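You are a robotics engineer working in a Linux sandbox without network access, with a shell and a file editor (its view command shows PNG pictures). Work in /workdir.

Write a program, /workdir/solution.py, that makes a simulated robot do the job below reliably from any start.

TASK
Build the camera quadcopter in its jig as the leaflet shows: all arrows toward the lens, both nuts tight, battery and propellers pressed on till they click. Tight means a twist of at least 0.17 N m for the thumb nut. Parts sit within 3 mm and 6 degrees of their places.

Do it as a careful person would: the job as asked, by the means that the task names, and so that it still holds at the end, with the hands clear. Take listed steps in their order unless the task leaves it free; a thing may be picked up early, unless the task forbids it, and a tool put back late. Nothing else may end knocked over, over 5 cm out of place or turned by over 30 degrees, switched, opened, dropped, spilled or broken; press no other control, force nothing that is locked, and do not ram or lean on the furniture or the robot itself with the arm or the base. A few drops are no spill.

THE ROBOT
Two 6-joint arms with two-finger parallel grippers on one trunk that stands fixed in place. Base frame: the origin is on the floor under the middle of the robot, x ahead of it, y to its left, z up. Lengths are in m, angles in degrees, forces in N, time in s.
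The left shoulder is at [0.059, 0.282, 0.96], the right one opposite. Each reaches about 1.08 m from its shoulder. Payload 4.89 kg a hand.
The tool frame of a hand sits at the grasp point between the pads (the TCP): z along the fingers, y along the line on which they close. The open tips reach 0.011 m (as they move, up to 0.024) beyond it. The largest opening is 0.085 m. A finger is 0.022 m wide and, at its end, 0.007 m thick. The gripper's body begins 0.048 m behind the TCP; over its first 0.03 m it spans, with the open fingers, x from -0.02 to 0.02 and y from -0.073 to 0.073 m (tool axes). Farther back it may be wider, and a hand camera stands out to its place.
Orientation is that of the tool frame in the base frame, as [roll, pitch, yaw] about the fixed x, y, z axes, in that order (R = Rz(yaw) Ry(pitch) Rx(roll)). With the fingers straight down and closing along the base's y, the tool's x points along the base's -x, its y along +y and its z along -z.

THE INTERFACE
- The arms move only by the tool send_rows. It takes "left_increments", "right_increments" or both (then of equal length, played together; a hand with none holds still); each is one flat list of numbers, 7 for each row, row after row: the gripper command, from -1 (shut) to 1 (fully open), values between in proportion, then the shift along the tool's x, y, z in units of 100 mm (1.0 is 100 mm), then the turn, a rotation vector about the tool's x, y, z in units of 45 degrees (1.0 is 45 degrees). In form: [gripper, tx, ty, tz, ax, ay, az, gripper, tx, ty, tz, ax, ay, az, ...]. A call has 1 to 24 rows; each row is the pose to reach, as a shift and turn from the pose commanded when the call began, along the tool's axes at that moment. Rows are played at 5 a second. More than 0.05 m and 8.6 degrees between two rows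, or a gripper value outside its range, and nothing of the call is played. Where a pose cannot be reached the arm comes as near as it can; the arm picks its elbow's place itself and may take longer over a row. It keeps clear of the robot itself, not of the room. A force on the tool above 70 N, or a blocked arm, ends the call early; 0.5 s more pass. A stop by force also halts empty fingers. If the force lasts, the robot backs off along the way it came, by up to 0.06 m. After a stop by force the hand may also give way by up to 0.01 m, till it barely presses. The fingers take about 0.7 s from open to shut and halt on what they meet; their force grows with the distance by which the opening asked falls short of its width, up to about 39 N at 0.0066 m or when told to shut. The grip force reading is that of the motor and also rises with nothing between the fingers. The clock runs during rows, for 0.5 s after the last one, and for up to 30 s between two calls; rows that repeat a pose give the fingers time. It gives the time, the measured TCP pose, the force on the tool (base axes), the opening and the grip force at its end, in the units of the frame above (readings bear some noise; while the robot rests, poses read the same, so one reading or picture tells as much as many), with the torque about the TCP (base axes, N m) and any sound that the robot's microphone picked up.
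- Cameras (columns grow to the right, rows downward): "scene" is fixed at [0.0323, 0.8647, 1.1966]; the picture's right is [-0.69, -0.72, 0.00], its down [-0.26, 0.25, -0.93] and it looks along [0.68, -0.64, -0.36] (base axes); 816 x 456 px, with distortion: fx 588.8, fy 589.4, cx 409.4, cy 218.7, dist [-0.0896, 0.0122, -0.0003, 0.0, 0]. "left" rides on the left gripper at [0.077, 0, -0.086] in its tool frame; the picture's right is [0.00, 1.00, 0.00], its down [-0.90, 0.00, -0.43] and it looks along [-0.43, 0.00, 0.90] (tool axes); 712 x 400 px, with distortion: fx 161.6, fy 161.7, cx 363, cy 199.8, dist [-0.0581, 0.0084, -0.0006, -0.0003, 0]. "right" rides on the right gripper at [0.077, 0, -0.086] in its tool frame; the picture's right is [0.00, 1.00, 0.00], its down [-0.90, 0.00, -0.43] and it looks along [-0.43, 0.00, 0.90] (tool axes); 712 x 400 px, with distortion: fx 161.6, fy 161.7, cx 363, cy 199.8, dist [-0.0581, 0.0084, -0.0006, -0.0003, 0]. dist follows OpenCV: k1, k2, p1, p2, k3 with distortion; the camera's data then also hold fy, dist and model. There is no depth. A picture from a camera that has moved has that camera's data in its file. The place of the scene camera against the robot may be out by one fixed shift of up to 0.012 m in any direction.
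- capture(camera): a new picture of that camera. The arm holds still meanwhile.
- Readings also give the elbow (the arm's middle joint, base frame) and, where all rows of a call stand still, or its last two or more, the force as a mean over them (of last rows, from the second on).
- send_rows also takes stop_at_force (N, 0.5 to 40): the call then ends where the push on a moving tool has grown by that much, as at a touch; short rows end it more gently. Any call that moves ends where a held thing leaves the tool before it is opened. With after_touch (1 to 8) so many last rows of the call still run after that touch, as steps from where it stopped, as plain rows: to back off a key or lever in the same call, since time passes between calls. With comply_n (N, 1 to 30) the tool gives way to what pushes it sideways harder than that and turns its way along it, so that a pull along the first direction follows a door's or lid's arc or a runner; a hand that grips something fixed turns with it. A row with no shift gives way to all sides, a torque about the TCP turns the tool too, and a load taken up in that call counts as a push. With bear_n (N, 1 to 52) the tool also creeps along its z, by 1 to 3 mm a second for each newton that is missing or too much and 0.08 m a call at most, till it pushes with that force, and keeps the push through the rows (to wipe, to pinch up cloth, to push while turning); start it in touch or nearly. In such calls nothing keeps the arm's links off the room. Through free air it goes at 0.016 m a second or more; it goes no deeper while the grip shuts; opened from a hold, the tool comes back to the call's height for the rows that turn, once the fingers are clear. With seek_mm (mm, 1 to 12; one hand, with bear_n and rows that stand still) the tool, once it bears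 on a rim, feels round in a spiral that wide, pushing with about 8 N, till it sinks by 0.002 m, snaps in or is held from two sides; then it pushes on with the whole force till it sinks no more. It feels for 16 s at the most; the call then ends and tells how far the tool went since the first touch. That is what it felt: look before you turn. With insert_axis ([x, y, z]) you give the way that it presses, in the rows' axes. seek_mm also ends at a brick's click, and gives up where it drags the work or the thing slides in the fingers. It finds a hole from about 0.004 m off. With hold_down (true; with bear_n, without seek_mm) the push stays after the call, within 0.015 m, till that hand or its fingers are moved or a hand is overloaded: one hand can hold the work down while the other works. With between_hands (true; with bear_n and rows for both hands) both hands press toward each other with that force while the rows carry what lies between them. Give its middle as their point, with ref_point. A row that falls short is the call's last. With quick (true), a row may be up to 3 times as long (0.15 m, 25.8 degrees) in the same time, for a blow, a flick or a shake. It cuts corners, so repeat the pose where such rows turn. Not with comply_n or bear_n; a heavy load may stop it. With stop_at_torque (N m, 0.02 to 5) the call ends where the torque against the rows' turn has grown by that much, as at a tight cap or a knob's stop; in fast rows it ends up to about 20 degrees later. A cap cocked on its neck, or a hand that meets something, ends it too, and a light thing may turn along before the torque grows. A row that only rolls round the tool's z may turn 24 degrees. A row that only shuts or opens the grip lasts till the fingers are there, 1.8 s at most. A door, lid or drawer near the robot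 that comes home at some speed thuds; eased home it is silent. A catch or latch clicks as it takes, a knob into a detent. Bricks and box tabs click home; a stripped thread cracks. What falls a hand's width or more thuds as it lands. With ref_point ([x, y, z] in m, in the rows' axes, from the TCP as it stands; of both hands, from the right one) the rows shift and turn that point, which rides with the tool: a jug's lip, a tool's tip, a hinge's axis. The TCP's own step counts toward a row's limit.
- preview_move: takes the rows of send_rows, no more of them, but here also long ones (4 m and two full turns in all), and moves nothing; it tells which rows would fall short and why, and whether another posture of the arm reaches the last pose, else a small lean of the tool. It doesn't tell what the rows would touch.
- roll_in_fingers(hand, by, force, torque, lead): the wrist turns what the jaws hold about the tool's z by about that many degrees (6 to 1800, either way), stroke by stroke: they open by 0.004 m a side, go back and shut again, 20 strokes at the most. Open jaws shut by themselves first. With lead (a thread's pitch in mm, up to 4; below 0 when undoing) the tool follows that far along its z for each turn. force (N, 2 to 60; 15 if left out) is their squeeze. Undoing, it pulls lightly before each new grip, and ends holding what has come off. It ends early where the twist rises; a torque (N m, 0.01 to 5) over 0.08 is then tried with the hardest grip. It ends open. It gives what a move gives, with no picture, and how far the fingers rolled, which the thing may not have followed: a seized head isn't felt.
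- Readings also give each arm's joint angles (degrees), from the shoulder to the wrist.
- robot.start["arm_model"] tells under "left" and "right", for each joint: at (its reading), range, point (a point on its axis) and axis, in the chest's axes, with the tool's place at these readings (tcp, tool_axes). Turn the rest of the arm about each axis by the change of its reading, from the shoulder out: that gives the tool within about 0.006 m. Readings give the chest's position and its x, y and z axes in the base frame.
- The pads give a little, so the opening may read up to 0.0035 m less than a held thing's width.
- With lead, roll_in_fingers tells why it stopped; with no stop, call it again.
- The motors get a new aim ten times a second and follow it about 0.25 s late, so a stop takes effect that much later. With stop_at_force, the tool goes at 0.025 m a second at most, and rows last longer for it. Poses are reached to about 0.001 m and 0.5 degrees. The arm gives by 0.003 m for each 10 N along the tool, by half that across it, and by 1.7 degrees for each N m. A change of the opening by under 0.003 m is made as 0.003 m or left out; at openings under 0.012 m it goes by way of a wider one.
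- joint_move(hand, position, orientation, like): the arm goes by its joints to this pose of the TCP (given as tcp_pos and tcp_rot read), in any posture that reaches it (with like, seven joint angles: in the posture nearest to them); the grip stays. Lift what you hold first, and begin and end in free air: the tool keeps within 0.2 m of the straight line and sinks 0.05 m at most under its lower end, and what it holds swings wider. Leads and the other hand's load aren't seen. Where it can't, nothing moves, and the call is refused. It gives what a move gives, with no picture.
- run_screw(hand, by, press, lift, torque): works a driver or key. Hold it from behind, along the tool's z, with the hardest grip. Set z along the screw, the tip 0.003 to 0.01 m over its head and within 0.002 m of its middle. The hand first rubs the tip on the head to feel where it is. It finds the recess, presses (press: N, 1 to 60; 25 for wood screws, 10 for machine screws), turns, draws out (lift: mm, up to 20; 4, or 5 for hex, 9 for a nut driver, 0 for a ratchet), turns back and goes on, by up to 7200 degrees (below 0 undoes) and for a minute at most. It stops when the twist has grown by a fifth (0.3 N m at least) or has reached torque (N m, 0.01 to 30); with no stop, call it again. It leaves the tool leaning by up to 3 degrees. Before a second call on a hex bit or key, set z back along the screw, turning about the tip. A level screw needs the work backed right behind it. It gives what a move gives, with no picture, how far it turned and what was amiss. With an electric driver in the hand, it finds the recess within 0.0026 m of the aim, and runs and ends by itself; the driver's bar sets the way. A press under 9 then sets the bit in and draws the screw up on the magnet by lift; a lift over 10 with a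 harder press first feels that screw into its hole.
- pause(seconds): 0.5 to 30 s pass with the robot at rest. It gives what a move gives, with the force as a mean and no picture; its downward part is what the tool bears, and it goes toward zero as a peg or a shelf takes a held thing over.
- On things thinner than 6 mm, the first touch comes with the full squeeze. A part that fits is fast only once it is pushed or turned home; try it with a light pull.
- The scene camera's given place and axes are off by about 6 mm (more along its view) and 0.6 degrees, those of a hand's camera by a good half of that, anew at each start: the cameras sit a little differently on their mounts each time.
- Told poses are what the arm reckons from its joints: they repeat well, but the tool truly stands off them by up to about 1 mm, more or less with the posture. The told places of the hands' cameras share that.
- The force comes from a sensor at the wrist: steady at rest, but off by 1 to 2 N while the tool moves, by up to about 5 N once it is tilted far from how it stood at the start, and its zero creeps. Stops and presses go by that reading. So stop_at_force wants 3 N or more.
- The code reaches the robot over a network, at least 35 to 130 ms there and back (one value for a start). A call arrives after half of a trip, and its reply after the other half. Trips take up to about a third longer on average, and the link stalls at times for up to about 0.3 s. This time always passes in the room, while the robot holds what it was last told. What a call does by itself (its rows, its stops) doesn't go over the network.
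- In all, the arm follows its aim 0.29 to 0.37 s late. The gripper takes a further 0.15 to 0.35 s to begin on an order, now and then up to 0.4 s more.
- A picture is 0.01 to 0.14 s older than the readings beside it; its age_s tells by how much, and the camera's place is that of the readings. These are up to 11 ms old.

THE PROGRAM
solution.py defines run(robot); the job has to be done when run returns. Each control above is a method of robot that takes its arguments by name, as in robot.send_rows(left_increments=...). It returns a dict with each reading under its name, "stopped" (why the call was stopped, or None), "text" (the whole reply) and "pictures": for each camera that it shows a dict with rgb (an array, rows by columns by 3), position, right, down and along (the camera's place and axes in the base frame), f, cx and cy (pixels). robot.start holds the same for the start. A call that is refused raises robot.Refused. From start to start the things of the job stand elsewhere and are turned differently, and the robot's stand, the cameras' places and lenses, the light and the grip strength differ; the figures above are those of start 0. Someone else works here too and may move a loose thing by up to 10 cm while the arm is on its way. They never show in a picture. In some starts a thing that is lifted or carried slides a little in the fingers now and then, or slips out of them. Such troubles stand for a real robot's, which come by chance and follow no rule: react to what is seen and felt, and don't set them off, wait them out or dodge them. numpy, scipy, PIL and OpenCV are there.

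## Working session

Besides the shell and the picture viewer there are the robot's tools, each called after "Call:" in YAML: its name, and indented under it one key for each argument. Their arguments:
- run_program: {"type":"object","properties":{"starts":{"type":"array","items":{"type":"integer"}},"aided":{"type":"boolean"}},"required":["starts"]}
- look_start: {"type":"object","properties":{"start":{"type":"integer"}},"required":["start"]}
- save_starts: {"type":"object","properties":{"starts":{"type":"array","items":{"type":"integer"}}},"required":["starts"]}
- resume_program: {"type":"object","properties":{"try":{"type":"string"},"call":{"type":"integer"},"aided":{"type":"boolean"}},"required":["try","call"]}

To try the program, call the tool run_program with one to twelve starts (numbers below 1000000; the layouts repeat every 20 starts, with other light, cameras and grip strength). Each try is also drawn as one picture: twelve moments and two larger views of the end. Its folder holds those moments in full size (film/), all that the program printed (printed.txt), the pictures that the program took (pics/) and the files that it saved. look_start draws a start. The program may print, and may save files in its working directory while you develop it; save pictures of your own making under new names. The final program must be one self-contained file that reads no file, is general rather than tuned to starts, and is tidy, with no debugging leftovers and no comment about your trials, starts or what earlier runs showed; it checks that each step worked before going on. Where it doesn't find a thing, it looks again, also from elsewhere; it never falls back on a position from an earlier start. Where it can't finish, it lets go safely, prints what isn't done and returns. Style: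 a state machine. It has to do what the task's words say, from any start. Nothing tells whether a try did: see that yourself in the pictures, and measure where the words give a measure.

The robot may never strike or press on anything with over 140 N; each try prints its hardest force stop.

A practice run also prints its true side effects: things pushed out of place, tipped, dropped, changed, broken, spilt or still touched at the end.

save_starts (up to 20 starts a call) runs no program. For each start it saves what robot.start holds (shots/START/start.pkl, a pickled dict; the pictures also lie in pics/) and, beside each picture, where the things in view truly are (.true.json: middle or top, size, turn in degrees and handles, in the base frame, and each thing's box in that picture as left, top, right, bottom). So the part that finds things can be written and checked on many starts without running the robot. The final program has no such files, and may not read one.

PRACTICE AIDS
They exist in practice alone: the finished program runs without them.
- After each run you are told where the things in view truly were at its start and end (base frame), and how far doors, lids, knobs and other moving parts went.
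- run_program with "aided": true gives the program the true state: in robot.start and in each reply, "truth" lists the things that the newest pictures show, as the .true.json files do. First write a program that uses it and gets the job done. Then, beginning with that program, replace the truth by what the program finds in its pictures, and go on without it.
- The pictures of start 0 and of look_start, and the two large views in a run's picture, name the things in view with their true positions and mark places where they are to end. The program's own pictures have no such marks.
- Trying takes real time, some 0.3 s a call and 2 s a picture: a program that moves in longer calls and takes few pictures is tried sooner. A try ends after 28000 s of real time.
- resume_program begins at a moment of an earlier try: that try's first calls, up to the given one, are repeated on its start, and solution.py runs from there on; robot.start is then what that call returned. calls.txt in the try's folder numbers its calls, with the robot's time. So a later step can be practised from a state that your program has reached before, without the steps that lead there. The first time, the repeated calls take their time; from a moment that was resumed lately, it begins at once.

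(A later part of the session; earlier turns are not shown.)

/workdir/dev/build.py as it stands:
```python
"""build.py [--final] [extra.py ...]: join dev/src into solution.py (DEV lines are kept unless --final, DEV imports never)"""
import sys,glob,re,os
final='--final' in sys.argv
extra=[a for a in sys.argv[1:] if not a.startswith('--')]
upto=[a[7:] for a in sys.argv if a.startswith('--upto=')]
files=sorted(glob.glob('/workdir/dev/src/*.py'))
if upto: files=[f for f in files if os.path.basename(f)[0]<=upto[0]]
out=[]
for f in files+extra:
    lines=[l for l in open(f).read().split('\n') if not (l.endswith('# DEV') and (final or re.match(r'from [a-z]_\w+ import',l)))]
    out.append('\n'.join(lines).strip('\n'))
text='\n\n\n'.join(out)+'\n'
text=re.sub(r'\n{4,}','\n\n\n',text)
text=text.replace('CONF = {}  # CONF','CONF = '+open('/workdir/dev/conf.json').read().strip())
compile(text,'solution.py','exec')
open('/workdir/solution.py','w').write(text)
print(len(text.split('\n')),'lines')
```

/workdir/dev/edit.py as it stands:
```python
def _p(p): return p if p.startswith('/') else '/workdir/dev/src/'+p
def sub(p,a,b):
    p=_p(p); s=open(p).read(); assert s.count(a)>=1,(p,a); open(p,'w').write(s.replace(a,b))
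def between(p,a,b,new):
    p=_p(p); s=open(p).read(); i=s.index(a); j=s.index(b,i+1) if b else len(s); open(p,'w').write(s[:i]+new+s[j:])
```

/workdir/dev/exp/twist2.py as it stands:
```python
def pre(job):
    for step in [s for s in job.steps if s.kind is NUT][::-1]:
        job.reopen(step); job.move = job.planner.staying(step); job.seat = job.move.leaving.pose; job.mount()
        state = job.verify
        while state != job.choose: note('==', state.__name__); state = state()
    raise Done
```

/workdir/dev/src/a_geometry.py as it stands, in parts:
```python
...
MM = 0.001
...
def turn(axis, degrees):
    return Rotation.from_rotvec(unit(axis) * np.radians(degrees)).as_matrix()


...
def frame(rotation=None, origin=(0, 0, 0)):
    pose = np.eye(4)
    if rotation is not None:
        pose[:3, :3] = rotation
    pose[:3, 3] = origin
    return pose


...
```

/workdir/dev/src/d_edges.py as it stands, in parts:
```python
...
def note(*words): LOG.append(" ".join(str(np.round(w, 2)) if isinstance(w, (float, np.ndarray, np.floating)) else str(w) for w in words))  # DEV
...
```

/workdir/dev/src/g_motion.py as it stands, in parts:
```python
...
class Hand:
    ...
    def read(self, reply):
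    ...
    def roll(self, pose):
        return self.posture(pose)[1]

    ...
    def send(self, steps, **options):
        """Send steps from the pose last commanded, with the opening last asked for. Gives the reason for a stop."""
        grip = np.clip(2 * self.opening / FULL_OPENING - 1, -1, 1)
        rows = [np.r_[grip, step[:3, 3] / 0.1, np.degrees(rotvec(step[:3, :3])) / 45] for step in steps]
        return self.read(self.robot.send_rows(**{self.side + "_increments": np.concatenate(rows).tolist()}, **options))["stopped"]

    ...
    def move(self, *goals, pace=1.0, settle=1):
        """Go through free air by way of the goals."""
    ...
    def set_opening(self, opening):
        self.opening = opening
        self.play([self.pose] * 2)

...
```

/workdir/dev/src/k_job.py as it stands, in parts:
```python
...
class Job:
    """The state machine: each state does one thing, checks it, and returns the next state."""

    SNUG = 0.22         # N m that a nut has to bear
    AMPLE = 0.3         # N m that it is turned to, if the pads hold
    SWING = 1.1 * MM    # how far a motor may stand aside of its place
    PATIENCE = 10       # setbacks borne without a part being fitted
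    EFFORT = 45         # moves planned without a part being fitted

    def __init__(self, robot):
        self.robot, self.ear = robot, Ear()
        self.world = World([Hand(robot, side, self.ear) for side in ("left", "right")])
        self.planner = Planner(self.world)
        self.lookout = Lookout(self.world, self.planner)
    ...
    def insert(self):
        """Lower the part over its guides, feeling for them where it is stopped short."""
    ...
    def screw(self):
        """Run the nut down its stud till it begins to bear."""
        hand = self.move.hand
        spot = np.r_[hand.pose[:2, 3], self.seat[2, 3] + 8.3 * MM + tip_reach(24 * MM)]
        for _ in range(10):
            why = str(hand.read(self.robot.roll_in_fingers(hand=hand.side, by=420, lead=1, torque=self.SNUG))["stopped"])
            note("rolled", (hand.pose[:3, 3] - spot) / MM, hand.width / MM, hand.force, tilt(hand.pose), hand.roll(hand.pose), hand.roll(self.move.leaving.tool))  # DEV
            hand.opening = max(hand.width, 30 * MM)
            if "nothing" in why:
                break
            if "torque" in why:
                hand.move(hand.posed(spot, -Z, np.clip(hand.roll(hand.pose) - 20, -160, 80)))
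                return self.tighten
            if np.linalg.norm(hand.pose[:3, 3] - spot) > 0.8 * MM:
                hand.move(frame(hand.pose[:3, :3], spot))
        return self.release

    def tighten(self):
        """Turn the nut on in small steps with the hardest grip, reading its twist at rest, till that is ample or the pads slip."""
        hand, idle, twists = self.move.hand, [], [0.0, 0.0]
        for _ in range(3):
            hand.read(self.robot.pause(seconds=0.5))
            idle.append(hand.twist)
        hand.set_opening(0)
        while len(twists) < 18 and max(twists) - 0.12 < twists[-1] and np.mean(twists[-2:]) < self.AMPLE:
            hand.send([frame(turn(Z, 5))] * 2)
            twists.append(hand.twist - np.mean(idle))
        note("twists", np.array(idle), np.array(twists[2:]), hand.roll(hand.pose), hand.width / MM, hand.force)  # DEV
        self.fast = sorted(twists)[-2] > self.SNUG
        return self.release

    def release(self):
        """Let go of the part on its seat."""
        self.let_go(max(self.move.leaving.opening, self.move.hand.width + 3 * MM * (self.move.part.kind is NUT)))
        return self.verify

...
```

```bash
cd /workdir; python - <<'EOF'
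import sys; sys.path.insert(0,'dev')
from edit import *
between('k_job.py','    def tighten(self):','    def release(self):','''    def tighten(self):
        """Turn the nut on in small steps, reading its twist at rest. The pads bite on its corners and slide over its flats."""
        hand, idle, twists = self.move.hand, [], [0.0]
        for _ in range(3):
            hand.read(self.robot.pause(seconds=0.5))
            idle.append(hand.twist)
        hand.set_opening(0)
        while len(twists) < 18 and np.mean(twists[-2:]) < self.AMPLE:
            hand.send([frame(turn(Z, 4.5))] * 2)
            twists.append(hand.twist - np.mean(idle))
        note("twists", np.array(idle), np.array(twists[1:]), hand.roll(hand.pose), hand.width / MM, hand.force, hand.reply[hand.side + "_gripper_force"])  # DEV
        self.fast = max(twists) > self.TIGHT
        return self.release

''')
sub('k_job.py','''    SNUG = 0.22         # N m that a nut has to bear
    AMPLE = 0.3         # N m that it is turned to, if the pads hold
''','''    TIGHT = 0.21        # N m that a nut has to bear at the least
    SNUG = 0.26         # N m at which it is no longer run down in long strokes
    AMPLE = 0.32        # N m that it is turned to, if the pads hold
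''')
sub('k_job.py','''np.clip(hand.roll(hand.pose) - 20, -160, 80)''','''np.clip(hand.roll(hand.pose) - 25, -160, 85)''')
EOF
python dev/build.py dev/exp/harness.py dev/exp/twist2.py
```

```text
2652 lines
```

Call:
resume_program:
  try: "027_start186"
  call: 523

```text
start 186: the program ran to its end; ended at 1246 s after 61 calls; force stops 0; side effects: none; picture: runs/032_start186/film.png
truly, at the start (base frame, m): motor arm middle [0.857, 0.037, 0.762], turned 82.0 degrees; motor arm middle [0.67, 0.248, 0.762], turned -13.0 degrees; motor arm middle [0.648, 0.114, 0.762], turned -169.0 degrees; motor arm middle [0.799, 0.451, 0.762], turned 163.0 degrees; clamp plate middle [0.759, -0.344, 0.752], turned -90.0 degrees; speed controller middle [0.653, -0.471, 0.744], turned 136.0 degrees; flight controller middle [0.54, -0.147, 0.744], turned -64.0 degrees; flight camera middle [0.607, -0.032, 0.751], turned 41.0 degrees; spacer sleeve middle [0.504, -0.36, 0.753], turned -78.0 degrees; spacer sleeve middle [0.763, -0.177, 0.757], turned -117.0 degrees; top deck middle [0.76, -0.259, 0.758], turned -84.0 degrees; green propeller middle [0.684, 0.407, 0.746], turned -97.0 degrees; orange propeller middle [0.57, 0.44, 0.746], turned -13.0 degrees; green propeller middle [0.905, 0.287, 0.746], turned -144.0 degrees; orange propeller middle [0.716, 0.186, 0.748], turned 167.0 degrees; thumb nut middle [0.67, -0.495, 0.751], turned 13.0 degrees
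truly, at the end (base frame, m): motor arm middle [0.78, 0.048, 0.78], turned 44.0 degrees; motor arm middle [0.78, -0.048, 0.78], turned -43.0 degrees; motor arm middle [0.682, 0.05, 0.78], turned 133.0 degrees; motor arm middle [0.68, -0.049, 0.78], turned -136.0 degrees; clamp plate middle [0.719, 0.0, 0.78], turned -90.0 degrees; speed controller middle [0.731, -0.001, 0.776], turned -90.0 degrees; flight controller middle [0.731, 0.0, 0.785], turned -90.0 degrees; flight camera middle [0.66, -0.001, 0.783], turned -90.0 degrees; top deck middle [0.722, 0.0, 0.803], turned -90.0 degrees; green propeller middle [0.684, 0.407, 0.746], turned -97.0 degrees; orange propeller middle [0.57, 0.44, 0.746], turned -13.0 degrees; green propeller middle [0.905, 0.287, 0.746], turned -144.0 degrees; orange propeller middle [0.716, 0.186, 0.748], turned 167.0 degrees; thumb nut middle [0.774, 0.0, 0.808], turned -36.0 degrees; thumb nut middle [0.686, 0.0, 0.807], turned 91.0 degrees; frame plate middle [0.718, 0.0, 0.783], turned -90.0 degrees
real 105 cpu 4 seated 13
```

```bash
cd /workdir; grep -v "^seat\|^verify\|pause" runs/032_start186/log.txt | cut -c1-260 | head -50
```

```text
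== verify
lag [-1.88 -0.72 -0.07] [-0.07 -0.07  0.37] [ 0.   0.  -1.3]
lag [-1.78 -1.12 -0.07] [-0.13 -0.15  0.47] [ 0.4  0.6 -1.3]
== regrip
== screw
   > 533 roll_in_fingers {'hand': 'right', 'by': 420, 'lead': 1, 'torque': 0.26} fingers rolled: 1.0 | strokes: 2 | stopped: the twist at the wrist rose to the torque asked for
rolled [ 0.2  -0.2   0.73] 36.8 [-0.7 -0.1  0. ] 179.72 9.41 3.37
== tighten
twists [0.03 0.03 0.02] [0.21 0.22 0.23 0.25 0.24 0.31 0.28 0.27 0.21 0.11 0.03 0.07 0.39 0.45] 46.62 24.3 [0.2 0.  0.5] 42.6
== release
== verify
== record
== verify
== regrip
== screw
   > 565 roll_in_fingers {'hand': 'right', 'by': 420, 'lead': 1, 'torque': 0.26} fingers rolled: 9.0 | strokes: 2 | stopped: the twist at the wrist rose to the torque asked for
rolled [0.3  0.5  0.18] 36.8 [0.3 0.6 1.2] 179.86 14.1 0.93
== tighten
twists [0.04 0.04 0.04] [ 0.25  0.18  0.14  0.07 -0.08  0.19  0.35  0.36] 24.05 24.0 [ 0.   0.3 -0.5] 42.7
== release
== verify
== record
```

```bash
cd /workdir; echo '{"stop":99}' > dev/conf.json; python dev/build.py dev/exp/harness.py
```

```text
2644 lines
```

Call:
run_program:
  starts: [189,190,191,192,193,194,195,196]

```text
start 189: the program ran to its end; ended at 1597 s after 781 calls; force stops 0; side effects: none; picture: runs/033_start189/film.png
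truly, at the start (base frame, m): motor arm middle [0.466, 0.006, 0.762], turned 95.0 degrees; motor arm middle [0.567, 0.218, 0.762], turned -175.0 degrees; motor arm middle [0.685, 0.39, 0.762], turned 21.0 degrees; motor arm middle [0.553, 0.319, 0.762], turned -4.0 degrees; clamp plate middle [0.711, -0.429, 0.752], turned -30.0 degrees; speed controller middle [0.855, -0.323, 0.744], turned -84.0 degrees; flight controller middle [0.498, -0.206, 0.744], turned -85.0 degrees; flight camera middle [0.612, 0.14, 0.751], turned -155.0 degrees; spacer sleeve middle [0.69, -0.212, 0.757], turned 31.0 degrees; spacer sleeve middle [0.768, -0.133, 0.753], turned -94.0 degrees; top deck middle [0.676, -0.312, 0.758], turned -90.0 degrees; green propeller middle [0.816, 0.271, 0.746], turned 69.0 degrees; orange propeller middle [0.592, 0.026, 0.752], turned 31.0 degrees; green propeller middle [0.743, 0.03, 0.748], turned -121.0 degrees; orange propeller middle [0.467, 0.27, 0.746], turned 179.0 degrees; thumb nut middle [0.552, -0.292, 0.751], turned -27.0 degrees
truly, at the end (base frame, m): motor arm middle [0.582, 0.0, 0.78], turned 135.0 degrees; motor arm middle [0.581, -0.098, 0.78], turned -136.0 degrees; motor arm middle [0.679, -0.001, 0.78], turned 44.0 degrees; motor arm middle [0.679, -0.099, 0.78], turned -45.0 degrees; clamp plate middle [0.618, -0.049, 0.78], turned -90.0 degrees; speed controller middle [0.63, -0.049, 0.776], turned -91.0 degrees; flight controller middle [0.63, -0.049, 0.785], turned -90.0 degrees; flight camera middle [0.56, -0.049, 0.783], turned -90.0 degrees; spacer sleeve middle [0.674, -0.05, 0.784], turned -92.0 degrees; top deck middle [0.621, -0.049, 0.803], turned -90.0 degrees; green propeller middle [0.553, 0.028, 0.794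], turned -43.0 degrees; orange propeller middle [0.708, 0.027, 0.794], turned 43.0 degrees; green propeller middle [0.708, -0.127, 0.794], turned 137.0 degrees; orange propeller middle [0.551, -0.126, 0.794], turned -138.0 degrees; thumb nut middle [0.586, -0.05, 0.808], turned -112.0 degrees; yellow battery middle [0.631, -0.049, 0.811], turned 89.0 degrees
The quadcopter is built.
real 1771 cpu 94 seated 18

start 190: the program ran to its end; ended at 635 s after 403 calls; force stops 0; side effects: none; picture: runs/033_start190/film.png
truly, at the start (base frame, m): motor arm middle [0.521, 0.035, 0.762], turned 12.0 degrees; motor arm middle [0.547, 0.287, 0.762], turned 28.0 degrees; motor arm middle [0.529, 0.412, 0.762], turned 7.0 degrees; motor arm middle [0.65, 0.486, 0.762], turned 75.0 degrees; clamp plate middle [0.737, -0.273, 0.752], turned 18.0 degrees; speed controller middle [0.567, -0.366, 0.744], turned -32.0 degrees; flight controller middle [0.889, -0.179, 0.744], turned -69.0 degrees; flight camera middle [0.547, 0.195, 0.751], turned -169.0 degrees; spacer sleeve middle [0.561, -0.35, 0.762], turned 22.0 degrees; spacer sleeve middle [0.626, -0.053, 0.753], turned -84.0 degrees; top deck middle [0.726, -0.162, 0.758], turned -90.0 degrees; green propeller middle [0.764, 0.534, 0.746], turned 107.0 degrees; orange propeller middle [0.689, 0.209, 0.748], turned -164.0 degrees; green propeller middle [0.797, 0.349, 0.749], turned 10.0 degrees; orange propeller middle [0.727, -0.024, 0.749], turned 107.0 degrees; thumb nut middle [0.502, -0.047, 0.747], turned 142.0 degrees
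truly, at the end (base frame, m): motor arm middle [0.728, 0.151, 0.78], turned 48.0 degrees; motor arm middle [0.729, 0.051, 0.78], turned -45.0 degrees; motor arm middle [0.631, 0.051, 0.78], turned -135.0 degrees; motor arm middle [0.63, 0.15, 0.78], turned 135.0 degrees; clamp plate middle [0.668, 0.1, 0.78], turned -90.0 degrees; speed controller middle [0.679, 0.1, 0.777], turned -90.0 degrees; flight controller middle [0.528, 0.243, 0.76], turned -34.0 degrees; flight camera middle [0.609, 0.101, 0.783], turned -90.0 degrees; spacer sleeve middle [0.53, -0.26, 0.753], turned 26.0 degrees; spacer sleeve middle [0.626, -0.053, 0.753], turned -84.0 degrees; top deck middle [0.726, -0.162, 0.758], turned -90.0 degrees; green propeller middle [0.764, 0.534, 0.746], turned 107.0 degrees; orange propeller middle [0.689, 0.209, 0.748], turned -164.0 degrees; green propeller middle [0.797, 0.349, 0.749], turned 10.0 degrees; orange propeller middle [0.727, -0.024, 0.749], turned 107.0 degrees; thumb nut middle [0.502, -0.047, 0.747], turned 142.0 degrees
Setback in aim: the flight controller slipped out of the fingers
Setback in aim: the flight controller slipped out of the fingers
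Setback in set_down: the right hand did not get where it was sent (held back)
Setback in set_down: the right hand did not get where it was sent (held back)
Setback in recover: the right hand did not get where it was sent (held back)
Setback in recover: the right hand did not get where it was sent (held back)
Setback in recover: the right hand did not get where it was sent (held back)
Setback in recover: the right hand did not get where it was sent (held back)
Setback in recover: the right hand did not get where it was sent (held back)
Setback in recover: the right hand did not get where it was sent (held back)
Not fitted: flight controller, spacer sleeve, spacer sleeve, top deck, thumb nut, thumb nut, battery, orange propeller, green propeller, orange propeller, green propeller
real 588 cpu 79 seated 7

start 191: the program ran to its end; ended at 1522 s after 750 calls; force stops 0; side effects: none; picture: runs/033_start191/film.png
truly, at the start (base frame, m): motor arm middle [0.675, 0.07, 0.762], turned -106.0 degrees; motor arm middle [0.686, 0.175, 0.762], turned -1.0 degrees; motor arm middle [0.664, 0.389, 0.762], turned -154.0 degrees; motor arm middle [0.952, 0.424, 0.762], turned -115.0 degrees; clamp plate middle [0.836, -0.498, 0.752], turned -98.0 degrees; speed controller middle [0.614, -0.418, 0.744], turned -82.0 degrees; flight controller middle [0.803, -0.372, 0.744], turned -2.0 degrees; flight camera middle [0.93, -0.372, 0.751], turned 62.0 degrees; spacer sleeve middle [0.718, -0.502, 0.753], turned -55.0 degrees; spacer sleeve middle [0.765, -0.158, 0.75], turned -47.0 degrees; top deck middle [0.819, -0.299, 0.758], turned -90.0 degrees; green propeller middle [0.81, 0.243, 0.754], turned -49.0 degrees; orange propeller middle [0.663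, 0.289, 0.746], turned -32.0 degrees; green propeller middle [0.921, -0.052, 0.746], turned 91.0 degrees; orange propeller middle [0.8, 0.06, 0.748], turned 129.0 degrees; thumb nut middle [0.616, -0.349, 0.755], turned 118.0 degrees
truly, at the end (base frame, m): motor arm middle [0.73, -0.001, 0.78], turned 136.0 degrees; motor arm middle [0.829, -0.098, 0.78], turned -43.0 degrees; motor arm middle [0.731, -0.099, 0.78], turned -135.0 degrees; motor arm middle [0.828, -0.001, 0.78], turned 45.0 degrees; clamp plate middle [0.767, -0.05, 0.78], turned -89.0 degrees; speed controller middle [0.78, -0.049, 0.776], turned -89.0 degrees; flight controller middle [0.78, -0.049, 0.785], turned -89.0 degrees; flight camera middle [0.708, -0.05, 0.783], turned -89.0 degrees; top deck middle [0.771, -0.05, 0.803], turned -89.0 degrees; green propeller middle [0.701, 0.027, 0.794], turned -42.0 degrees; orange propeller middle [0.856, 0.028, 0.794], turned 44.0 degrees; green propeller middle [0.859, -0.126, 0.794], turned -42.0 degrees; orange propeller middle [0.702, -0.128, 0.794], turned 43.0 degrees; thumb nut middle [0.736, -0.05, 0.807], turned -39.0 degrees; thumb nut middle [0.824, -0.05, 0.808], turned 38.0 degrees; yellow battery middle [0.779, -0.049, 0.811], turned -90.0 degrees
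Setback in take: the motor arm slipped out of the fingers
Setback in aim: the motor arm slipped out of the fingers
The quadcopter is built.
real 1689 cpu 101 seated 18

start 192: the program ran to its end; ended at 1298 s after 661 calls; force stops 0; side effects: none; picture: runs/033_start192/film.png
truly, at the start (base frame, m): motor arm middle [0.627, 0.157, 0.762], turned -30.0 degrees; motor arm middle [0.582, 0.255, 0.762], turned -23.0 degrees; motor arm middle [0.935, 0.33, 0.762], turned 68.0 degrees; motor arm middle [0.616, 0.341, 0.762], turned 163.0 degrees; clamp plate middle [0.713, -0.161, 0.762], turned -93.0 degrees; speed controller middle [0.634, -0.469, 0.744], turned 174.0 degrees; flight controller middle [0.554, -0.473, 0.744], turned -58.0 degrees; flight camera middle [0.745, -0.362, 0.751], turned 36.0 degrees; spacer sleeve middle [0.558, -0.14, 0.753], turned -24.0 degrees; spacer sleeve middle [0.817, -0.42, 0.753], turned 49.0 degrees; top deck middle [0.777, -0.255, 0.758], turned -95.0 degrees; green propeller middle [0.738, 0.399, 0.747], turned 65.0 degrees; orange propeller middle [0.767, 0.131, 0.746], turned 12.0 degrees; green propeller middle [0.566, 0.464, 0.746], turned -107.0 degrees; orange propeller middle [0.788, 0.245, 0.754], turned -140.0 degrees; thumb nut middle [0.866, -0.325, 0.747], turned 180.0 degrees
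truly, at the end (base frame, m): motor arm middle [0.779, -0.048, 0.78], turned -44.0 degrees; motor arm middle [0.778, 0.049, 0.78], turned 45.0 degrees; motor arm middle [0.681, 0.049, 0.78], turned 135.0 degrees; motor arm middle [0.68, -0.049, 0.78], turned -135.0 degrees; clamp plate middle [0.718, 0.001, 0.78], turned -90.0 degrees; speed controller middle [0.73, 0.001, 0.776], turned -90.0 degrees; flight controller middle [0.73, 0.001, 0.785], turned -90.0 degrees; flight camera middle [0.659, 0.0, 0.783], turned -90.0 degrees; top deck middle [0.721, 0.001, 0.803], turned -90.0 degrees; green propeller middle [0.652, 0.078, 0.794], turned 136.0 degrees; orange propeller middle [0.651, -0.077, 0.794], turned 42.0 degrees; green propeller middle [0.808, -0.076, 0.794], turned 137.0 degrees; orange propeller middle [0.807, 0.078, 0.794], turned -138.0 degrees; thumb nut middle [0.774, 0.0, 0.808], turned 115.0 degrees; thumb nut middle [0.686, 0.0, 0.807], turned 140.0 degrees; yellow battery middle [0.73, 0.001, 0.811], turned 90.0 degrees
The quadcopter is built.
real 1444 cpu 71 seated 18

start 193: the program ran to its end; ended at 1407 s after 647 calls; force stops 0; side effects: none; picture: runs/033_start193/film.png
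truly, at the start (base frame, m): motor arm middle [0.574, 0.159, 0.762], turned -51.0 degrees; motor arm middle [0.606, 0.012, 0.762], turned 96.0 degrees; motor arm middle [0.586, 0.247, 0.762], turned -2.0 degrees; motor arm middle [0.597, 0.329, 0.762], turned 6.0 degrees; clamp plate middle [0.789, -0.215, 0.763], turned 123.0 degrees; speed controller middle [0.892, -0.446, 0.744], turned 1.0 degrees; flight controller middle [0.724, -0.494, 0.744], turned 17.0 degrees; flight camera middle [0.614, -0.184, 0.751], turned -21.0 degrees; spacer sleeve middle [0.815, -0.45, 0.753], turned -4.0 degrees; spacer sleeve middle [0.643, -0.482, 0.753], turned 129.0 degrees; top deck middle [0.811, -0.34, 0.758], turned -71.0 degrees; green propeller middle [0.853, 0.032, 0.746], turned 68.0 degrees; orange propeller middle [0.774, 0.366, 0.746], turned -173.0 degrees; green propeller middle [0.592, 0.431, 0.746], turned 42.0 degrees; orange propeller middle [0.837, 0.195, 0.754], turned 139.0 degrees; thumb nut middle [0.668, -0.424, 0.747], turned -76.0 degrees
truly, at the end (base frame, m): motor arm middle [0.779, -0.002, 0.78], turned 43.0 degrees; motor arm middle [0.681, 0.0, 0.78], turned 134.0 degrees; motor arm middle [0.778, -0.099, 0.78], turned -45.0 degrees; motor arm middle [0.68, -0.098, 0.78], turned -136.0 degrees; clamp plate middle [0.718, -0.049, 0.78], turned -90.0 degrees; speed controller middle [0.73, -0.05, 0.776], turned -90.0 degrees; flight controller middle [0.73, -0.05, 0.785], turned -90.0 degrees; flight camera middle [0.659, -0.049, 0.783], turned -91.0 degrees; spacer sleeve middle [0.686, -0.049, 0.785], turned 11.0 degrees; spacer sleeve middle [0.773, -0.05, 0.784], turned 167.0 degrees; top deck middle [0.721, -0.049, 0.803], turned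 -90.0 degrees; green propeller middle [0.807, -0.128, 0.794], turned -43.0 degrees; orange propeller middle [0.651, -0.126, 0.794], turned -138.0 degrees; green propeller middle [0.653, 0.029, 0.794], turned -44.0 degrees; orange propeller middle [0.809, 0.026, 0.794], turned -139.0 degrees; thumb nut middle [0.686, -0.05, 0.808], turned -150.0 degrees
The quadcopter is built.
real 1564 cpu 64 seated 18

start 194: the program ran to its end; ended at 1370 s after 660 calls; force stops 0; side effects: none; picture: runs/033_start194/film.png
truly, at the start (base frame, m): motor arm middle [0.686, 0.114, 0.762], turned 15.0 degrees; motor arm middle [0.642, 0.227, 0.762], turned -178.0 degrees; motor arm middle [0.92, 0.479, 0.762], turned -117.0 degrees; motor arm middle [0.633, 0.338, 0.762], turned -30.0 degrees; clamp plate middle [0.822, -0.126, 0.762], turned 73.0 degrees; speed controller middle [0.636, -0.395, 0.744], turned -121.0 degrees; flight controller middle [0.786, -0.376, 0.744], turned -144.0 degrees; flight camera middle [0.641, 0.044, 0.751], turned 82.0 degrees; spacer sleeve middle [0.623, -0.135, 0.753], turned 117.0 degrees; spacer sleeve middle [0.596, -0.082, 0.753], turned 112.0 degrees; top deck middle [0.851, -0.274, 0.758], turned -88.0 degrees; green propeller middle [0.846, 0.128, 0.746], turned 16.0 degrees; orange propeller middle [0.575, 0.137, 0.746], turned -117.0 degrees; green propeller middle [0.758, 0.3, 0.746], turned 107.0 degrees; orange propeller middle [0.986, 0.32, 0.746], turned -161.0 degrees; thumb nut middle [0.695, -0.353, 0.747], turned 70.0 degrees
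truly, at the end (base frame, m): motor arm middle [0.73, 0.049, 0.78], turned 135.0 degrees; motor arm middle [0.73, -0.049, 0.78], turned -136.0 degrees; motor arm middle [0.828, 0.049, 0.78], turned 46.0 degrees; motor arm middle [0.829, -0.048, 0.78], turned -44.0 degrees; clamp plate middle [0.768, 0.001, 0.78], turned -90.0 degrees; speed controller middle [0.78, 0.001, 0.776], turned -90.0 degrees; flight controller middle [0.781, 0.001, 0.785], turned -90.0 degrees; flight camera middle [0.71, 0.0, 0.783], turned -90.0 degrees; top deck middle [0.771, 0.001, 0.803], turned -90.0 degrees; green propeller middle [0.702, 0.078, 0.794], turned -43.0 degrees; orange propeller middle [0.701, -0.077, 0.794], turned -137.0 degrees; green propeller middle [0.858, -0.076, 0.794], turned 137.0 degrees; orange propeller middle [0.857, 0.078, 0.794], turned -137.0 degrees; thumb nut middle [0.824, 0.0, 0.808], turned 3.0 degrees; thumb nut middle [0.736, 0.0, 0.807], turned 172.0 degrees; yellow battery middle [0.78, 0.001, 0.811], turned -90.0 degrees
Setback in aim: row 1 steps farther than a row can; nothing moved
Setback in insert: the thumb nut slipped out of the fingers
The quadcopter is built.
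real 1528 cpu 68 seated 18

start 195: the program ran to its end; ended at 1402 s after 695 calls; force stops 0; side effects: none; picture: runs/033_start195/film.png
truly, at the start (base frame, m): motor arm middle [0.499, 0.227, 0.762], turned 20.0 degrees; motor arm middle [0.695, 0.491, 0.762], turned 16.0 degrees; motor arm middle [0.541, 0.301, 0.762], turned -9.0 degrees; motor arm middle [0.51, 0.418, 0.762], turned -25.0 degrees; clamp plate middle [0.714, -0.31, 0.76], turned -100.0 degrees; speed controller middle [0.743, -0.295, 0.744], turned -94.0 degrees; flight controller middle [0.529, -0.353, 0.744], turned -17.0 degrees; flight camera middle [0.585, -0.07, 0.751], turned -148.0 degrees; spacer sleeve middle [0.586, -0.409, 0.753], turned 95.0 degrees; spacer sleeve middle [0.759, -0.408, 0.753], turned 29.0 degrees; top deck middle [0.704, -0.201, 0.758], turned -98.0 degrees; green propeller middle [0.701, 0.183, 0.754], turned 134.0 degrees; orange propeller middle [0.847, 0.38, 0.746], turned 106.0 degrees; green propeller middle [0.693, 0.355, 0.755], turned -26.0 degrees; orange propeller middle [0.568, 0.166, 0.747], turned 7.0 degrees; thumb nut middle [0.648, -0.026, 0.753], turned -130.0 degrees
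truly, at the end (base frame, m): motor arm middle [0.679, 0.099, 0.78], turned 45.0 degrees; motor arm middle [0.581, 0.001, 0.78], turned -135.0 degrees; motor arm middle [0.679, 0.001, 0.78], turned -45.0 degrees; motor arm middle [0.581, 0.099, 0.78], turned 135.0 degrees; clamp plate middle [0.618, 0.05, 0.78], turned -90.0 degrees; flight controller middle [0.631, 0.05, 0.785], turned -90.0 degrees; flight camera middle [0.56, 0.05, 0.783], turned -90.0 degrees; top deck middle [0.621, 0.05, 0.803], turned -90.0 degrees; green propeller middle [0.552, 0.128, 0.794], turned 138.0 degrees; orange propeller middle [0.707, 0.128, 0.794], turned -137.0 degrees; green propeller middle [0.708, -0.028, 0.794], turned -43.0 degrees; orange propeller middle [0.552, -0.028, 0.794], turned 43.0 degrees; thumb nut middle [0.586, 0.05, 0.808], turned 152.0 degrees; yellow battery middle [0.63, 0.05, 0.811], turned -90.0 degrees
The quadcopter is built.
real 1580 cpu 90 seated 18

start 196: the program ran to its end; ended at 1418 s after 689 calls; force stops 0; side effects: none; picture: runs/033_start196/film.png
truly, at the start (base frame, m): motor arm middle [0.588, 0.084, 0.762], turned 76.0 degrees; motor arm middle [0.917, 0.247, 0.762], turned -179.0 degrees; motor arm middle [0.648, 0.364, 0.762], turned -90.0 degrees; motor arm middle [0.571, 0.296, 0.762], turned 74.0 degrees; clamp plate middle [0.845, -0.03, 0.757], turned -172.0 degrees; speed controller middle [0.839, -0.474, 0.744], turned -104.0 degrees; flight controller middle [0.721, -0.409, 0.744], turned 46.0 degrees; flight camera middle [0.59, -0.35, 0.751], turned -8.0 degrees; spacer sleeve middle [0.561, -0.081, 0.753], turned 138.0 degrees; spacer sleeve middle [0.926, -0.386, 0.753], turned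 138.0 degrees; top deck middle [0.763, -0.282, 0.758], turned -114.0 degrees; green propeller middle [0.744, 0.088, 0.752], turned -137.0 degrees; orange propeller middle [0.721, 0.264, 0.754], turned -125.0 degrees; green propeller middle [0.904, 0.363, 0.746], turned -162.0 degrees; orange propeller middle [0.697, -0.106, 0.752], turned 112.0 degrees; thumb nut middle [0.585, -0.479, 0.747], turned 152.0 degrees
truly, at the end (base frame, m): motor arm middle [0.778, 0.049, 0.78], turned 46.0 degrees; motor arm middle [0.68, -0.049, 0.78], turned -136.0 degrees; motor arm middle [0.68, 0.049, 0.78], turned 135.0 degrees; motor arm middle [0.778, -0.049, 0.78], turned -45.0 degrees; clamp plate middle [0.718, 0.0, 0.78], turned -90.0 degrees; speed controller middle [0.73, 0.0, 0.776], turned -90.0 degrees; flight controller middle [0.73, 0.0, 0.785], turned -90.0 degrees; flight camera middle [0.659, 0.0, 0.783], turned -90.0 degrees; top deck middle [0.721, 0.0, 0.803], turned -90.0 degrees; green propeller middle [0.807, -0.078, 0.794], turned -43.0 degrees; orange propeller middle [0.806, 0.078, 0.794], turned -137.0 degrees; green propeller middle [0.651, 0.077, 0.794], turned 137.0 degrees; orange propeller middle [0.651, -0.077, 0.794], turned -138.0 degrees; thumb nut middle [0.774, 0.0, 0.808], turned 108.0 degrees; thumb nut middle [0.686, 0.0, 0.807], turned 88.0 degrees; yellow battery middle [0.73, 0.0, 0.811], turned -90.0 degrees
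The quadcopter is built.
real 1563 cpu 75 seated 18
```

```bash
cd /workdir; n=$(grep -n "SETBACK" runs/033_start190/log.txt | head -1 | cut -d: -f1); tail -n +$((n-14)) runs/033_start190/log.txt | cut -c1-250 | head -130
```

```text
choose flight controller fit right 3.79 0 [ 0.89 -0.18  0.74] [0.68 0.1  0.8 ] tilts [0. 0. 0. 0.]
== inspect t=425 call=266 cpu=48
lag [-2.6 -1.5 -0.4] [ 0.01 -0.28  0.15] [ 0.5 -1.7  0.1]
lag [-2.7 -1.1 -0.3] [-0.12 -0.43  0.25] [ 0.8 -1.5  0.1]
remeasure flight controller 2 [0.71, 0.57, 0.6, 0.57] [-0.04 -0.77  0.    0.    0.    0.28] 0.0
grounded 0.0
== choose t=437 call=274 cpu=49
choose flight controller fit right 1.58 0 [ 0.89 -0.18  0.74] [0.68 0.1  0.8 ] tilts [0. 0. 0. 0.]
== take t=437 call=274 cpu=49
down [ 0.58  0.73  0.69 -0.13  0.06 -0.17] [ 0.2 -0.3 -0.7]
shut 40.3 40.2 [ 0.3 -0.1 -0.5] 43.3
hold [-0.26  0.39 -0.09  0.    0.   -0.01] sight [-0.32  0.48 -0.32  0.02  0.26 -0.04] 0.65
== aim t=449 call=279 cpu=49
   > 280 send_rows {'quick': False} stopped in row 21 (right hand): the held thing left the tool; the commanded pose is now the measured one
SETBACK the flight controller slipped out of the fingers
== recover t=454 call=280 cpu=49
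   > 281 pause {'seconds': 1} 
== choose t=469 call=292 cpu=50
CHECKPOINT 292 seated 7
== examine t=469 call=292 cpu=50
lag [0.13 0.04 1.8 ] [-0.35  0.09  0.05] [ 0.2  0.  -1.3]
rummage flight controller [(2.74, 0.63, 1141, 7), (2.74, 0.63, 1142, 7), (2.73, 0.63, 1142, 7), (2.73, 0.63, 1142, 7)]
examined flight controller [706.42 142.89 774.29] 6.96 0.63 5
== choose t=486 call=304 cpu=56
CHECKPOINT 304 seated 7
choose flight controller fit left 3.15 0 [0.71 0.14 0.77] [0.68 0.1  0.81] tilts [7. 0. 7. 0.]
== inspect t=486 call=304 cpu=56
remeasure flight controller 3 [0.63, 0.51, 0.54, 0.51] [ 0.25 -0.07  0.35 -1.23  0.55  0.01] 8.18
grounded -0.14
remeasure orange propeller 3 [0.77] [ 0.67 -0.1   0.22 -0.73 -0.26 -0.11] 14.49
grounded 0.2
== choose t=499 call=310 cpu=57
choose flight controller fit left 1.19 0 [0.71 0.14 0.77] [0.68 0.1  0.81] tilts [8. 0. 8. 0.]
== take t=499 call=310 cpu=57
down [-0.88  0.28 -0.86 -0.12 -0.15  0.28] [-0.2  0.5  1.1]
shut 40.9 40.2 [-0.1  0.2  1.1] 43.8
hold [ 0.01 -0.39  0.06  0.07  0.43 -0.26] sight [-0.11 -0.48  0.22  0.08  0.47 -0.23] 0.6
== aim t=508 call=315 cpu=57
   > 318 send_rows {'quick': False} stopped in row 6 (left hand): the held thing left the tool; the commanded pose is now the measured one
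SETBACK the flight controller slipped out of the fingers
== recover t=512 call=318 cpu=57
   > 319 pause {'seconds': 1} 
rummage flight controller [(2.5, 0.78, 1446, 175), (2.49, 0.77, 1448, 176), (2.48, 0.78, 1447, 176), (2.47, 0.78, 1446, 176)]
== choose t=522 call=329 cpu=63
CHECKPOINT 329 seated 7
== examine t=522 call=329 cpu=63
rummage flight controller [(2.63, 0.8, 1386, 179), (2.62, 0.79, 1386, 179), (2.62, 0.8, 1386, 179), (2.61, 0.79, 1386, 179)]
examined flight controller [666.41  10.28 750.46] 179.04 0.8 5
== choose t=538 call=339 cpu=69
CHECKPOINT 339 seated 7
choose flight controller relay right 15.84 0 [0.67 0.01 0.75] [0.51 0.25 0.77] tilts [179.  65.  46.  70.]
== inspect t=538 call=339 cpu=76
lag [2.1 2.1 0.8] [ 0.    0.   -0.05] [-0.6 -0.8  0.8]
lag [1.9 2.  0.7] [-0.07 -0.07 -0.05] [-0.6 -1.1  0.4]
remeasure flight controller 3 [0.82, 0.81, 0.81, 0.81] [ 0.25  0.14  0.44 -0.67 -1.01  0.65] 179.17
grounded 0.34
== choose t=565 call=348 cpu=76
choose flight controller relay right 13.72 0 [0.67 0.01 0.75] [0.51 0.25 0.77] tilts [179.  65.  45.  70.]
== take t=565 call=348 cpu=77
down [-0.08 -0.05  0.4  -0.17 -0.2  -0.19] [-2.  -0.1 -1.7]
shut 40.3 40.2 [-2.2 -0.4 -2. ] 43.5
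hold [-0.07  0.19 -0.02  0.15 -0.18  0.66] sight [-0.09  0.24  0.    0.15 -0.19  0.66] 0.78
== set_down t=575 call=353 cpu=77
lag [ -3.78   6.36 -38.18] [-2.72 -0.14 -0.03] [3.7 0.5 2. ]
lag [ -4.28   6.86 -38.08] [-2.78 -0.22  0.07] [3.6 0.8 1.6]
SETBACK the right hand did not get where it was sent (held back)
== recover t=584 call=357 cpu=78
   > 358 pause {'seconds': 1} 
== set_down t=585 call=358 cpu=79
lag [  -7.08   11.46 -103.02] [-2.78 -0.22  0.07] [3.5 1.3 2. ]
lag [  -7.08   11.46 -103.02] [-2.78 -0.22  0.07] [3.4 1.  2.1]
slide [ 0.28  0.16 -0.49  0.03  0.43 -0.05] px 0.25 [0.8  0.66 0.6  0.5  0.28 0.25 0.73 0.66 0.6 ]
lag [ 2.000e-02  6.000e-02 -2.462e+01] [-0.87 -0.24  0.08] [3.2 1.4 2.2]
lag [ -0.08   0.06 -24.62] [-0.87 -0.24  0.08] [3.2 1.6 1.9]
set [ 0.28 -0.26 49.72  0.84  0.25 -0.07] [2.8 0.9 2. ]
lag [-6.09  3.52  2.59] [0. 0. 0.] [3.  0.8 1.5]
lag [-6.09  3.52  2.59] [0. 0. 0.] [3.3 1.1 1.5]
SETBACK the right hand did not get where it was sent (held back)
== recover t=597 call=371 cpu=79
   > 372 pause {'seconds': 1} 
lag [-8.69  5.34  3.18] [ 0.03 -0.02 -0.01] [3.3 0.9 1.9]
lag [-8.89  5.44  3.18] [ 0.03 -0.02  0.09] [3.4 1.2 1.9]
SETBACK the right hand did not get where it was sent (held back)
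== recover t=602 call=376 cpu=79
   > 377 pause {'seconds': 1} 
lag [-10.29   5.94   4.18] [ 0.03 -0.02 -0.01] [3.2 0.7 2.1]
lag [-10.39   5.94   4.18] [ 0.03 -0.02  0.09] [3.4 0.8 1.8]
SETBACK the right hand did not get where it was sent (held back)
== recover t=607 call=381 cpu=79
   > 382 pause {'seconds': 1} 
lag [-10.08   5.66   3.98] [-0.  -0.  -0.1] [3.8 1.  2. ]
lag [-10.18   5.66   4.08] [0. 0. 0.] [3.5 1.2 2.2]
SETBACK the right hand did not get where it was sent (held back)
== recover t=612 call=386 cpu=79
   > 387 pause {'seconds': 1} 
lag [-10.29   6.04   4.48] [ 0.03 -0.02 -0.01] [3.7 1.1 2.1]
lag [-10.29   5.94   4.58] [ 0.03 -0.02  0.09] [3.7 0.6 2.4]
SETBACK the right hand did not get where it was sent (held back)
== recover t=617 call=391 cpu=79
   > 392 pause {'seconds': 1} 
lag [-10.58   6.76   4.08] [-0.  -0.  -0.1] [2.7 0.6 1.8]
lag [-10.68   6.86   4.18] [-0.  -0.  -0.1] [2.8 0.7 1.9]
SETBACK the right hand did not get where it was sent (held back)
== recover t=622 call=396 cpu=79
   > 397 pause {'seconds': 1} 
lag [-9.98  5.66  4.18] [-0.  -0.  -0.1] [3.5 0.8 2.2]
lag [-9.88  5.56  3.98] [0. 0. 0.] [3.4 0.6 1.9]
SETBACK the right hand did not get where it was sent (held back)
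== finish t=627 call=401 cpu=79
```

```bash
cd /workdir; grep -h "^twists" runs/033*/log.txt | cut -c1-200 | sed 's/twists \[[^]]*\]//' ; grep -h -A1 "^twists" runs/033*/log.txt | grep -v "^twists\|^==\|^--" | head; grep -c pop runs/033*/log.txt | tr '\n' ' '; n=$(grep -n "SETBACK" runs/033_start194/log.txt | head -1 | cut -d: -f1); sed -n "$((n-32)),$((n+12))p" runs/033_start194/log.txt | cut -c1-200
```

```text
 [ 0.22  0.22  0.17  0.08 -0.07  0.15  0.24  0.31  0.33] 108.05 24.1 [ 0.9 -0.1 -0.2] 37.6
 [0.12 0.06 0.04 0.21 0.26 0.28 0.31 0.31 0.3  0.33 0.37] -5.49 24.1 [ 0.8 -0.6 -0.8] 38.2
 [0.11 0.04 0.04 0.18 0.24 0.27 0.3  0.32 0.36] 19.84 24.0 [0.  0.  0.9] 37.0
 [ 0.18  0.16  0.08 -0.05  0.12  0.25  0.24  0.25  0.25  0.27  0.28  0.31
 [0.09 0.05 0.12 0.19 0.25 0.28 0.34 0.33] 18.87 23.9 [-0.4 -0.7 -0.4] 35.2
 [0.23 0.19 0.17 0.2  0.22 0.24 0.24 0.26 0.16 0.12 0.07 0.   0.13 0.23
 [0.01 0.1  0.17 0.21 0.22 0.34 0.33] 116.0 24.1 [-0.1 -0.5  0.7] 36.9
 [ 0.08 -0.    0.1   0.18  0.23  0.24  0.27  0.32  0.31  0.3   0.28  0.3
 [0.11 0.02 0.06 0.15 0.2  0.29 0.3  0.31 0.35] 21.39 24.0 [0.4 0.3 0.4] 43.4
 [ 0.19  0.22  0.21  0.23  0.25  0.25  0.25  0.27  0.28  0.3   0.28  0.26
 [0.19 0.23 0.27 0.23 0.21 0.14 0.07 0.05 0.19 0.26 0.31 0.33 0.3  0.25
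 [0.05 0.11 0.18 0.21 0.23 0.28 0.28 0.33 0.32] 8.57 23.9 [-1.2 -0.5 -0.3] 33.4
 [0.19 0.25 0.29 0.29 0.3  0.35] 34.19 24.8 [-1.5 -3.3  1.9] 42.5
 [0.24 0.21 0.23 0.3  0.27 0.25 0.24 0.23 0.19 0.11 0.03 0.12 0.26 0.28
  0.47] 98.9 24.4 [0.1 0.6 1. ] 36.7
 0.26 0.22 0.3 ] 138.57 23.9 [-0.3 -0.9  0.1] 34.6
  0.35] 30.35 24.1 [-0.1  0.5  0.2] 36.8
  0.21  0.14  0.04 -0.01  0.24] 130.29 23.5 [ 1.1 -0.6  0.2] 43.7
 0.36 0.38] 121.26 23.9 [-1.3  0.1 -0.8] 34.1
 0.51] 108.62 24.1 [-0.2  0.1 -0.9] 42.6
runs/033_start189/log.txt:0 runs/033_start190/log.txt:0 runs/033_start191/log.txt:0 runs/033_start192/log.txt:0 runs/033_start193/log.txt:0 runs/033_start194/log.txt:0 runs/033_start195/log.txt:0 runs/033_start196/log.txt:0 == aim t=213 call=134 cpu=24
Traceback (most recent call last):
  File "solution.py", line 2223, in run
    state = state()
  File "solution.py", line 2379, in aim
    views = self.lookout.views_beside(hand, shifted(self.move.leaving.pose @ inverse(hand.hold), (step.entry + 6 * MM) * Z))
  File "solution.py", line 2153, in views_beside
    world.travel(hand, pose, settle=2)
    ~~~~~~~~~~~~^^^^^^^^^^^^^^^^^^^^^^
  File "solution.py", line 1448, in travel
    self.go(hand, goal, settle)
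    ~~~~~~~^^^^^^^^^^^^^^^^^^^^
  File "solution.py", line 1455, in go
    hand.move(*route, pace=1.0 if hand.load or low else 2.0, settle=settle)
    ~~~~~~~~~^^^^^^^^^^^^^^^^^^^^^^^^^^^^^^^^^^^^^^^^^^^^^^^^^^^^^^^^^^^^^^
  File "solution.py", line 1337, in move
    stopped = self.play(poses + [start] * settle, quick=pace > 1)
  File "solution.py", line 1305, in play
    stopped = self.send(steps, **options) or ("bear_n" not in options and self.catch_up(goal))
              ~~~~~~~~~^^^^^^^^^^^^^^^^^^
  File "solution.py", line 1295, in send
    return self.read(self.robot.send_rows(**{self.side + "_increments": np.concatenate(rows).tolist()}, **options))["stopped"]
                     ~~~~~~~~~~~~~~~~~~~~^^^^^^^^^^^^^^^^^^^^^^^^^^^^^^^^^^^^^^^^^^^^^^^^^^^^^^^^^^^^^^^^^^^^^^^^^
  File "solution.py", line 2602, in call
    out = getattr(s.r, name)(**kw)
Refused: row 1 steps farther than a row can; nothing moved

SETBACK row 1 steps farther than a row can; nothing moved
== recover t=219 call=136 cpu=24
   > 137 pause {'seconds': 1} 
== set_down t=220 call=137 cpu=25
slide [ 0.16  0.16  2.62 -0.01 -4.28 -0.04] px 3.31 [0.68 0.58 0.42 0.34 0.43 0.44 0.34 0.33 0.31]
   > 140 send_rows {'stop_at_force': 3.5} stopped in row 11 (left hand): F
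set [ 0.86 -0.12 -0.78  0.    0.11 -0.18] [0.2 0.8 0.6]
== choose t=230 call=142 cpu=25
CHECKPOINT 142 seated 2
choose motor arm fit left 2.67 0 [0.65 0.22 0.76] [0.84 0.06 0.78] tilts [0. 0. 0. 0.]
== inspect t=230 call=142 cpu=25
remeasure motor arm 2 [0.64] [-0.29  0.7  -0.    0.    0.   -0.53] 0.0
grounded -0.0
```

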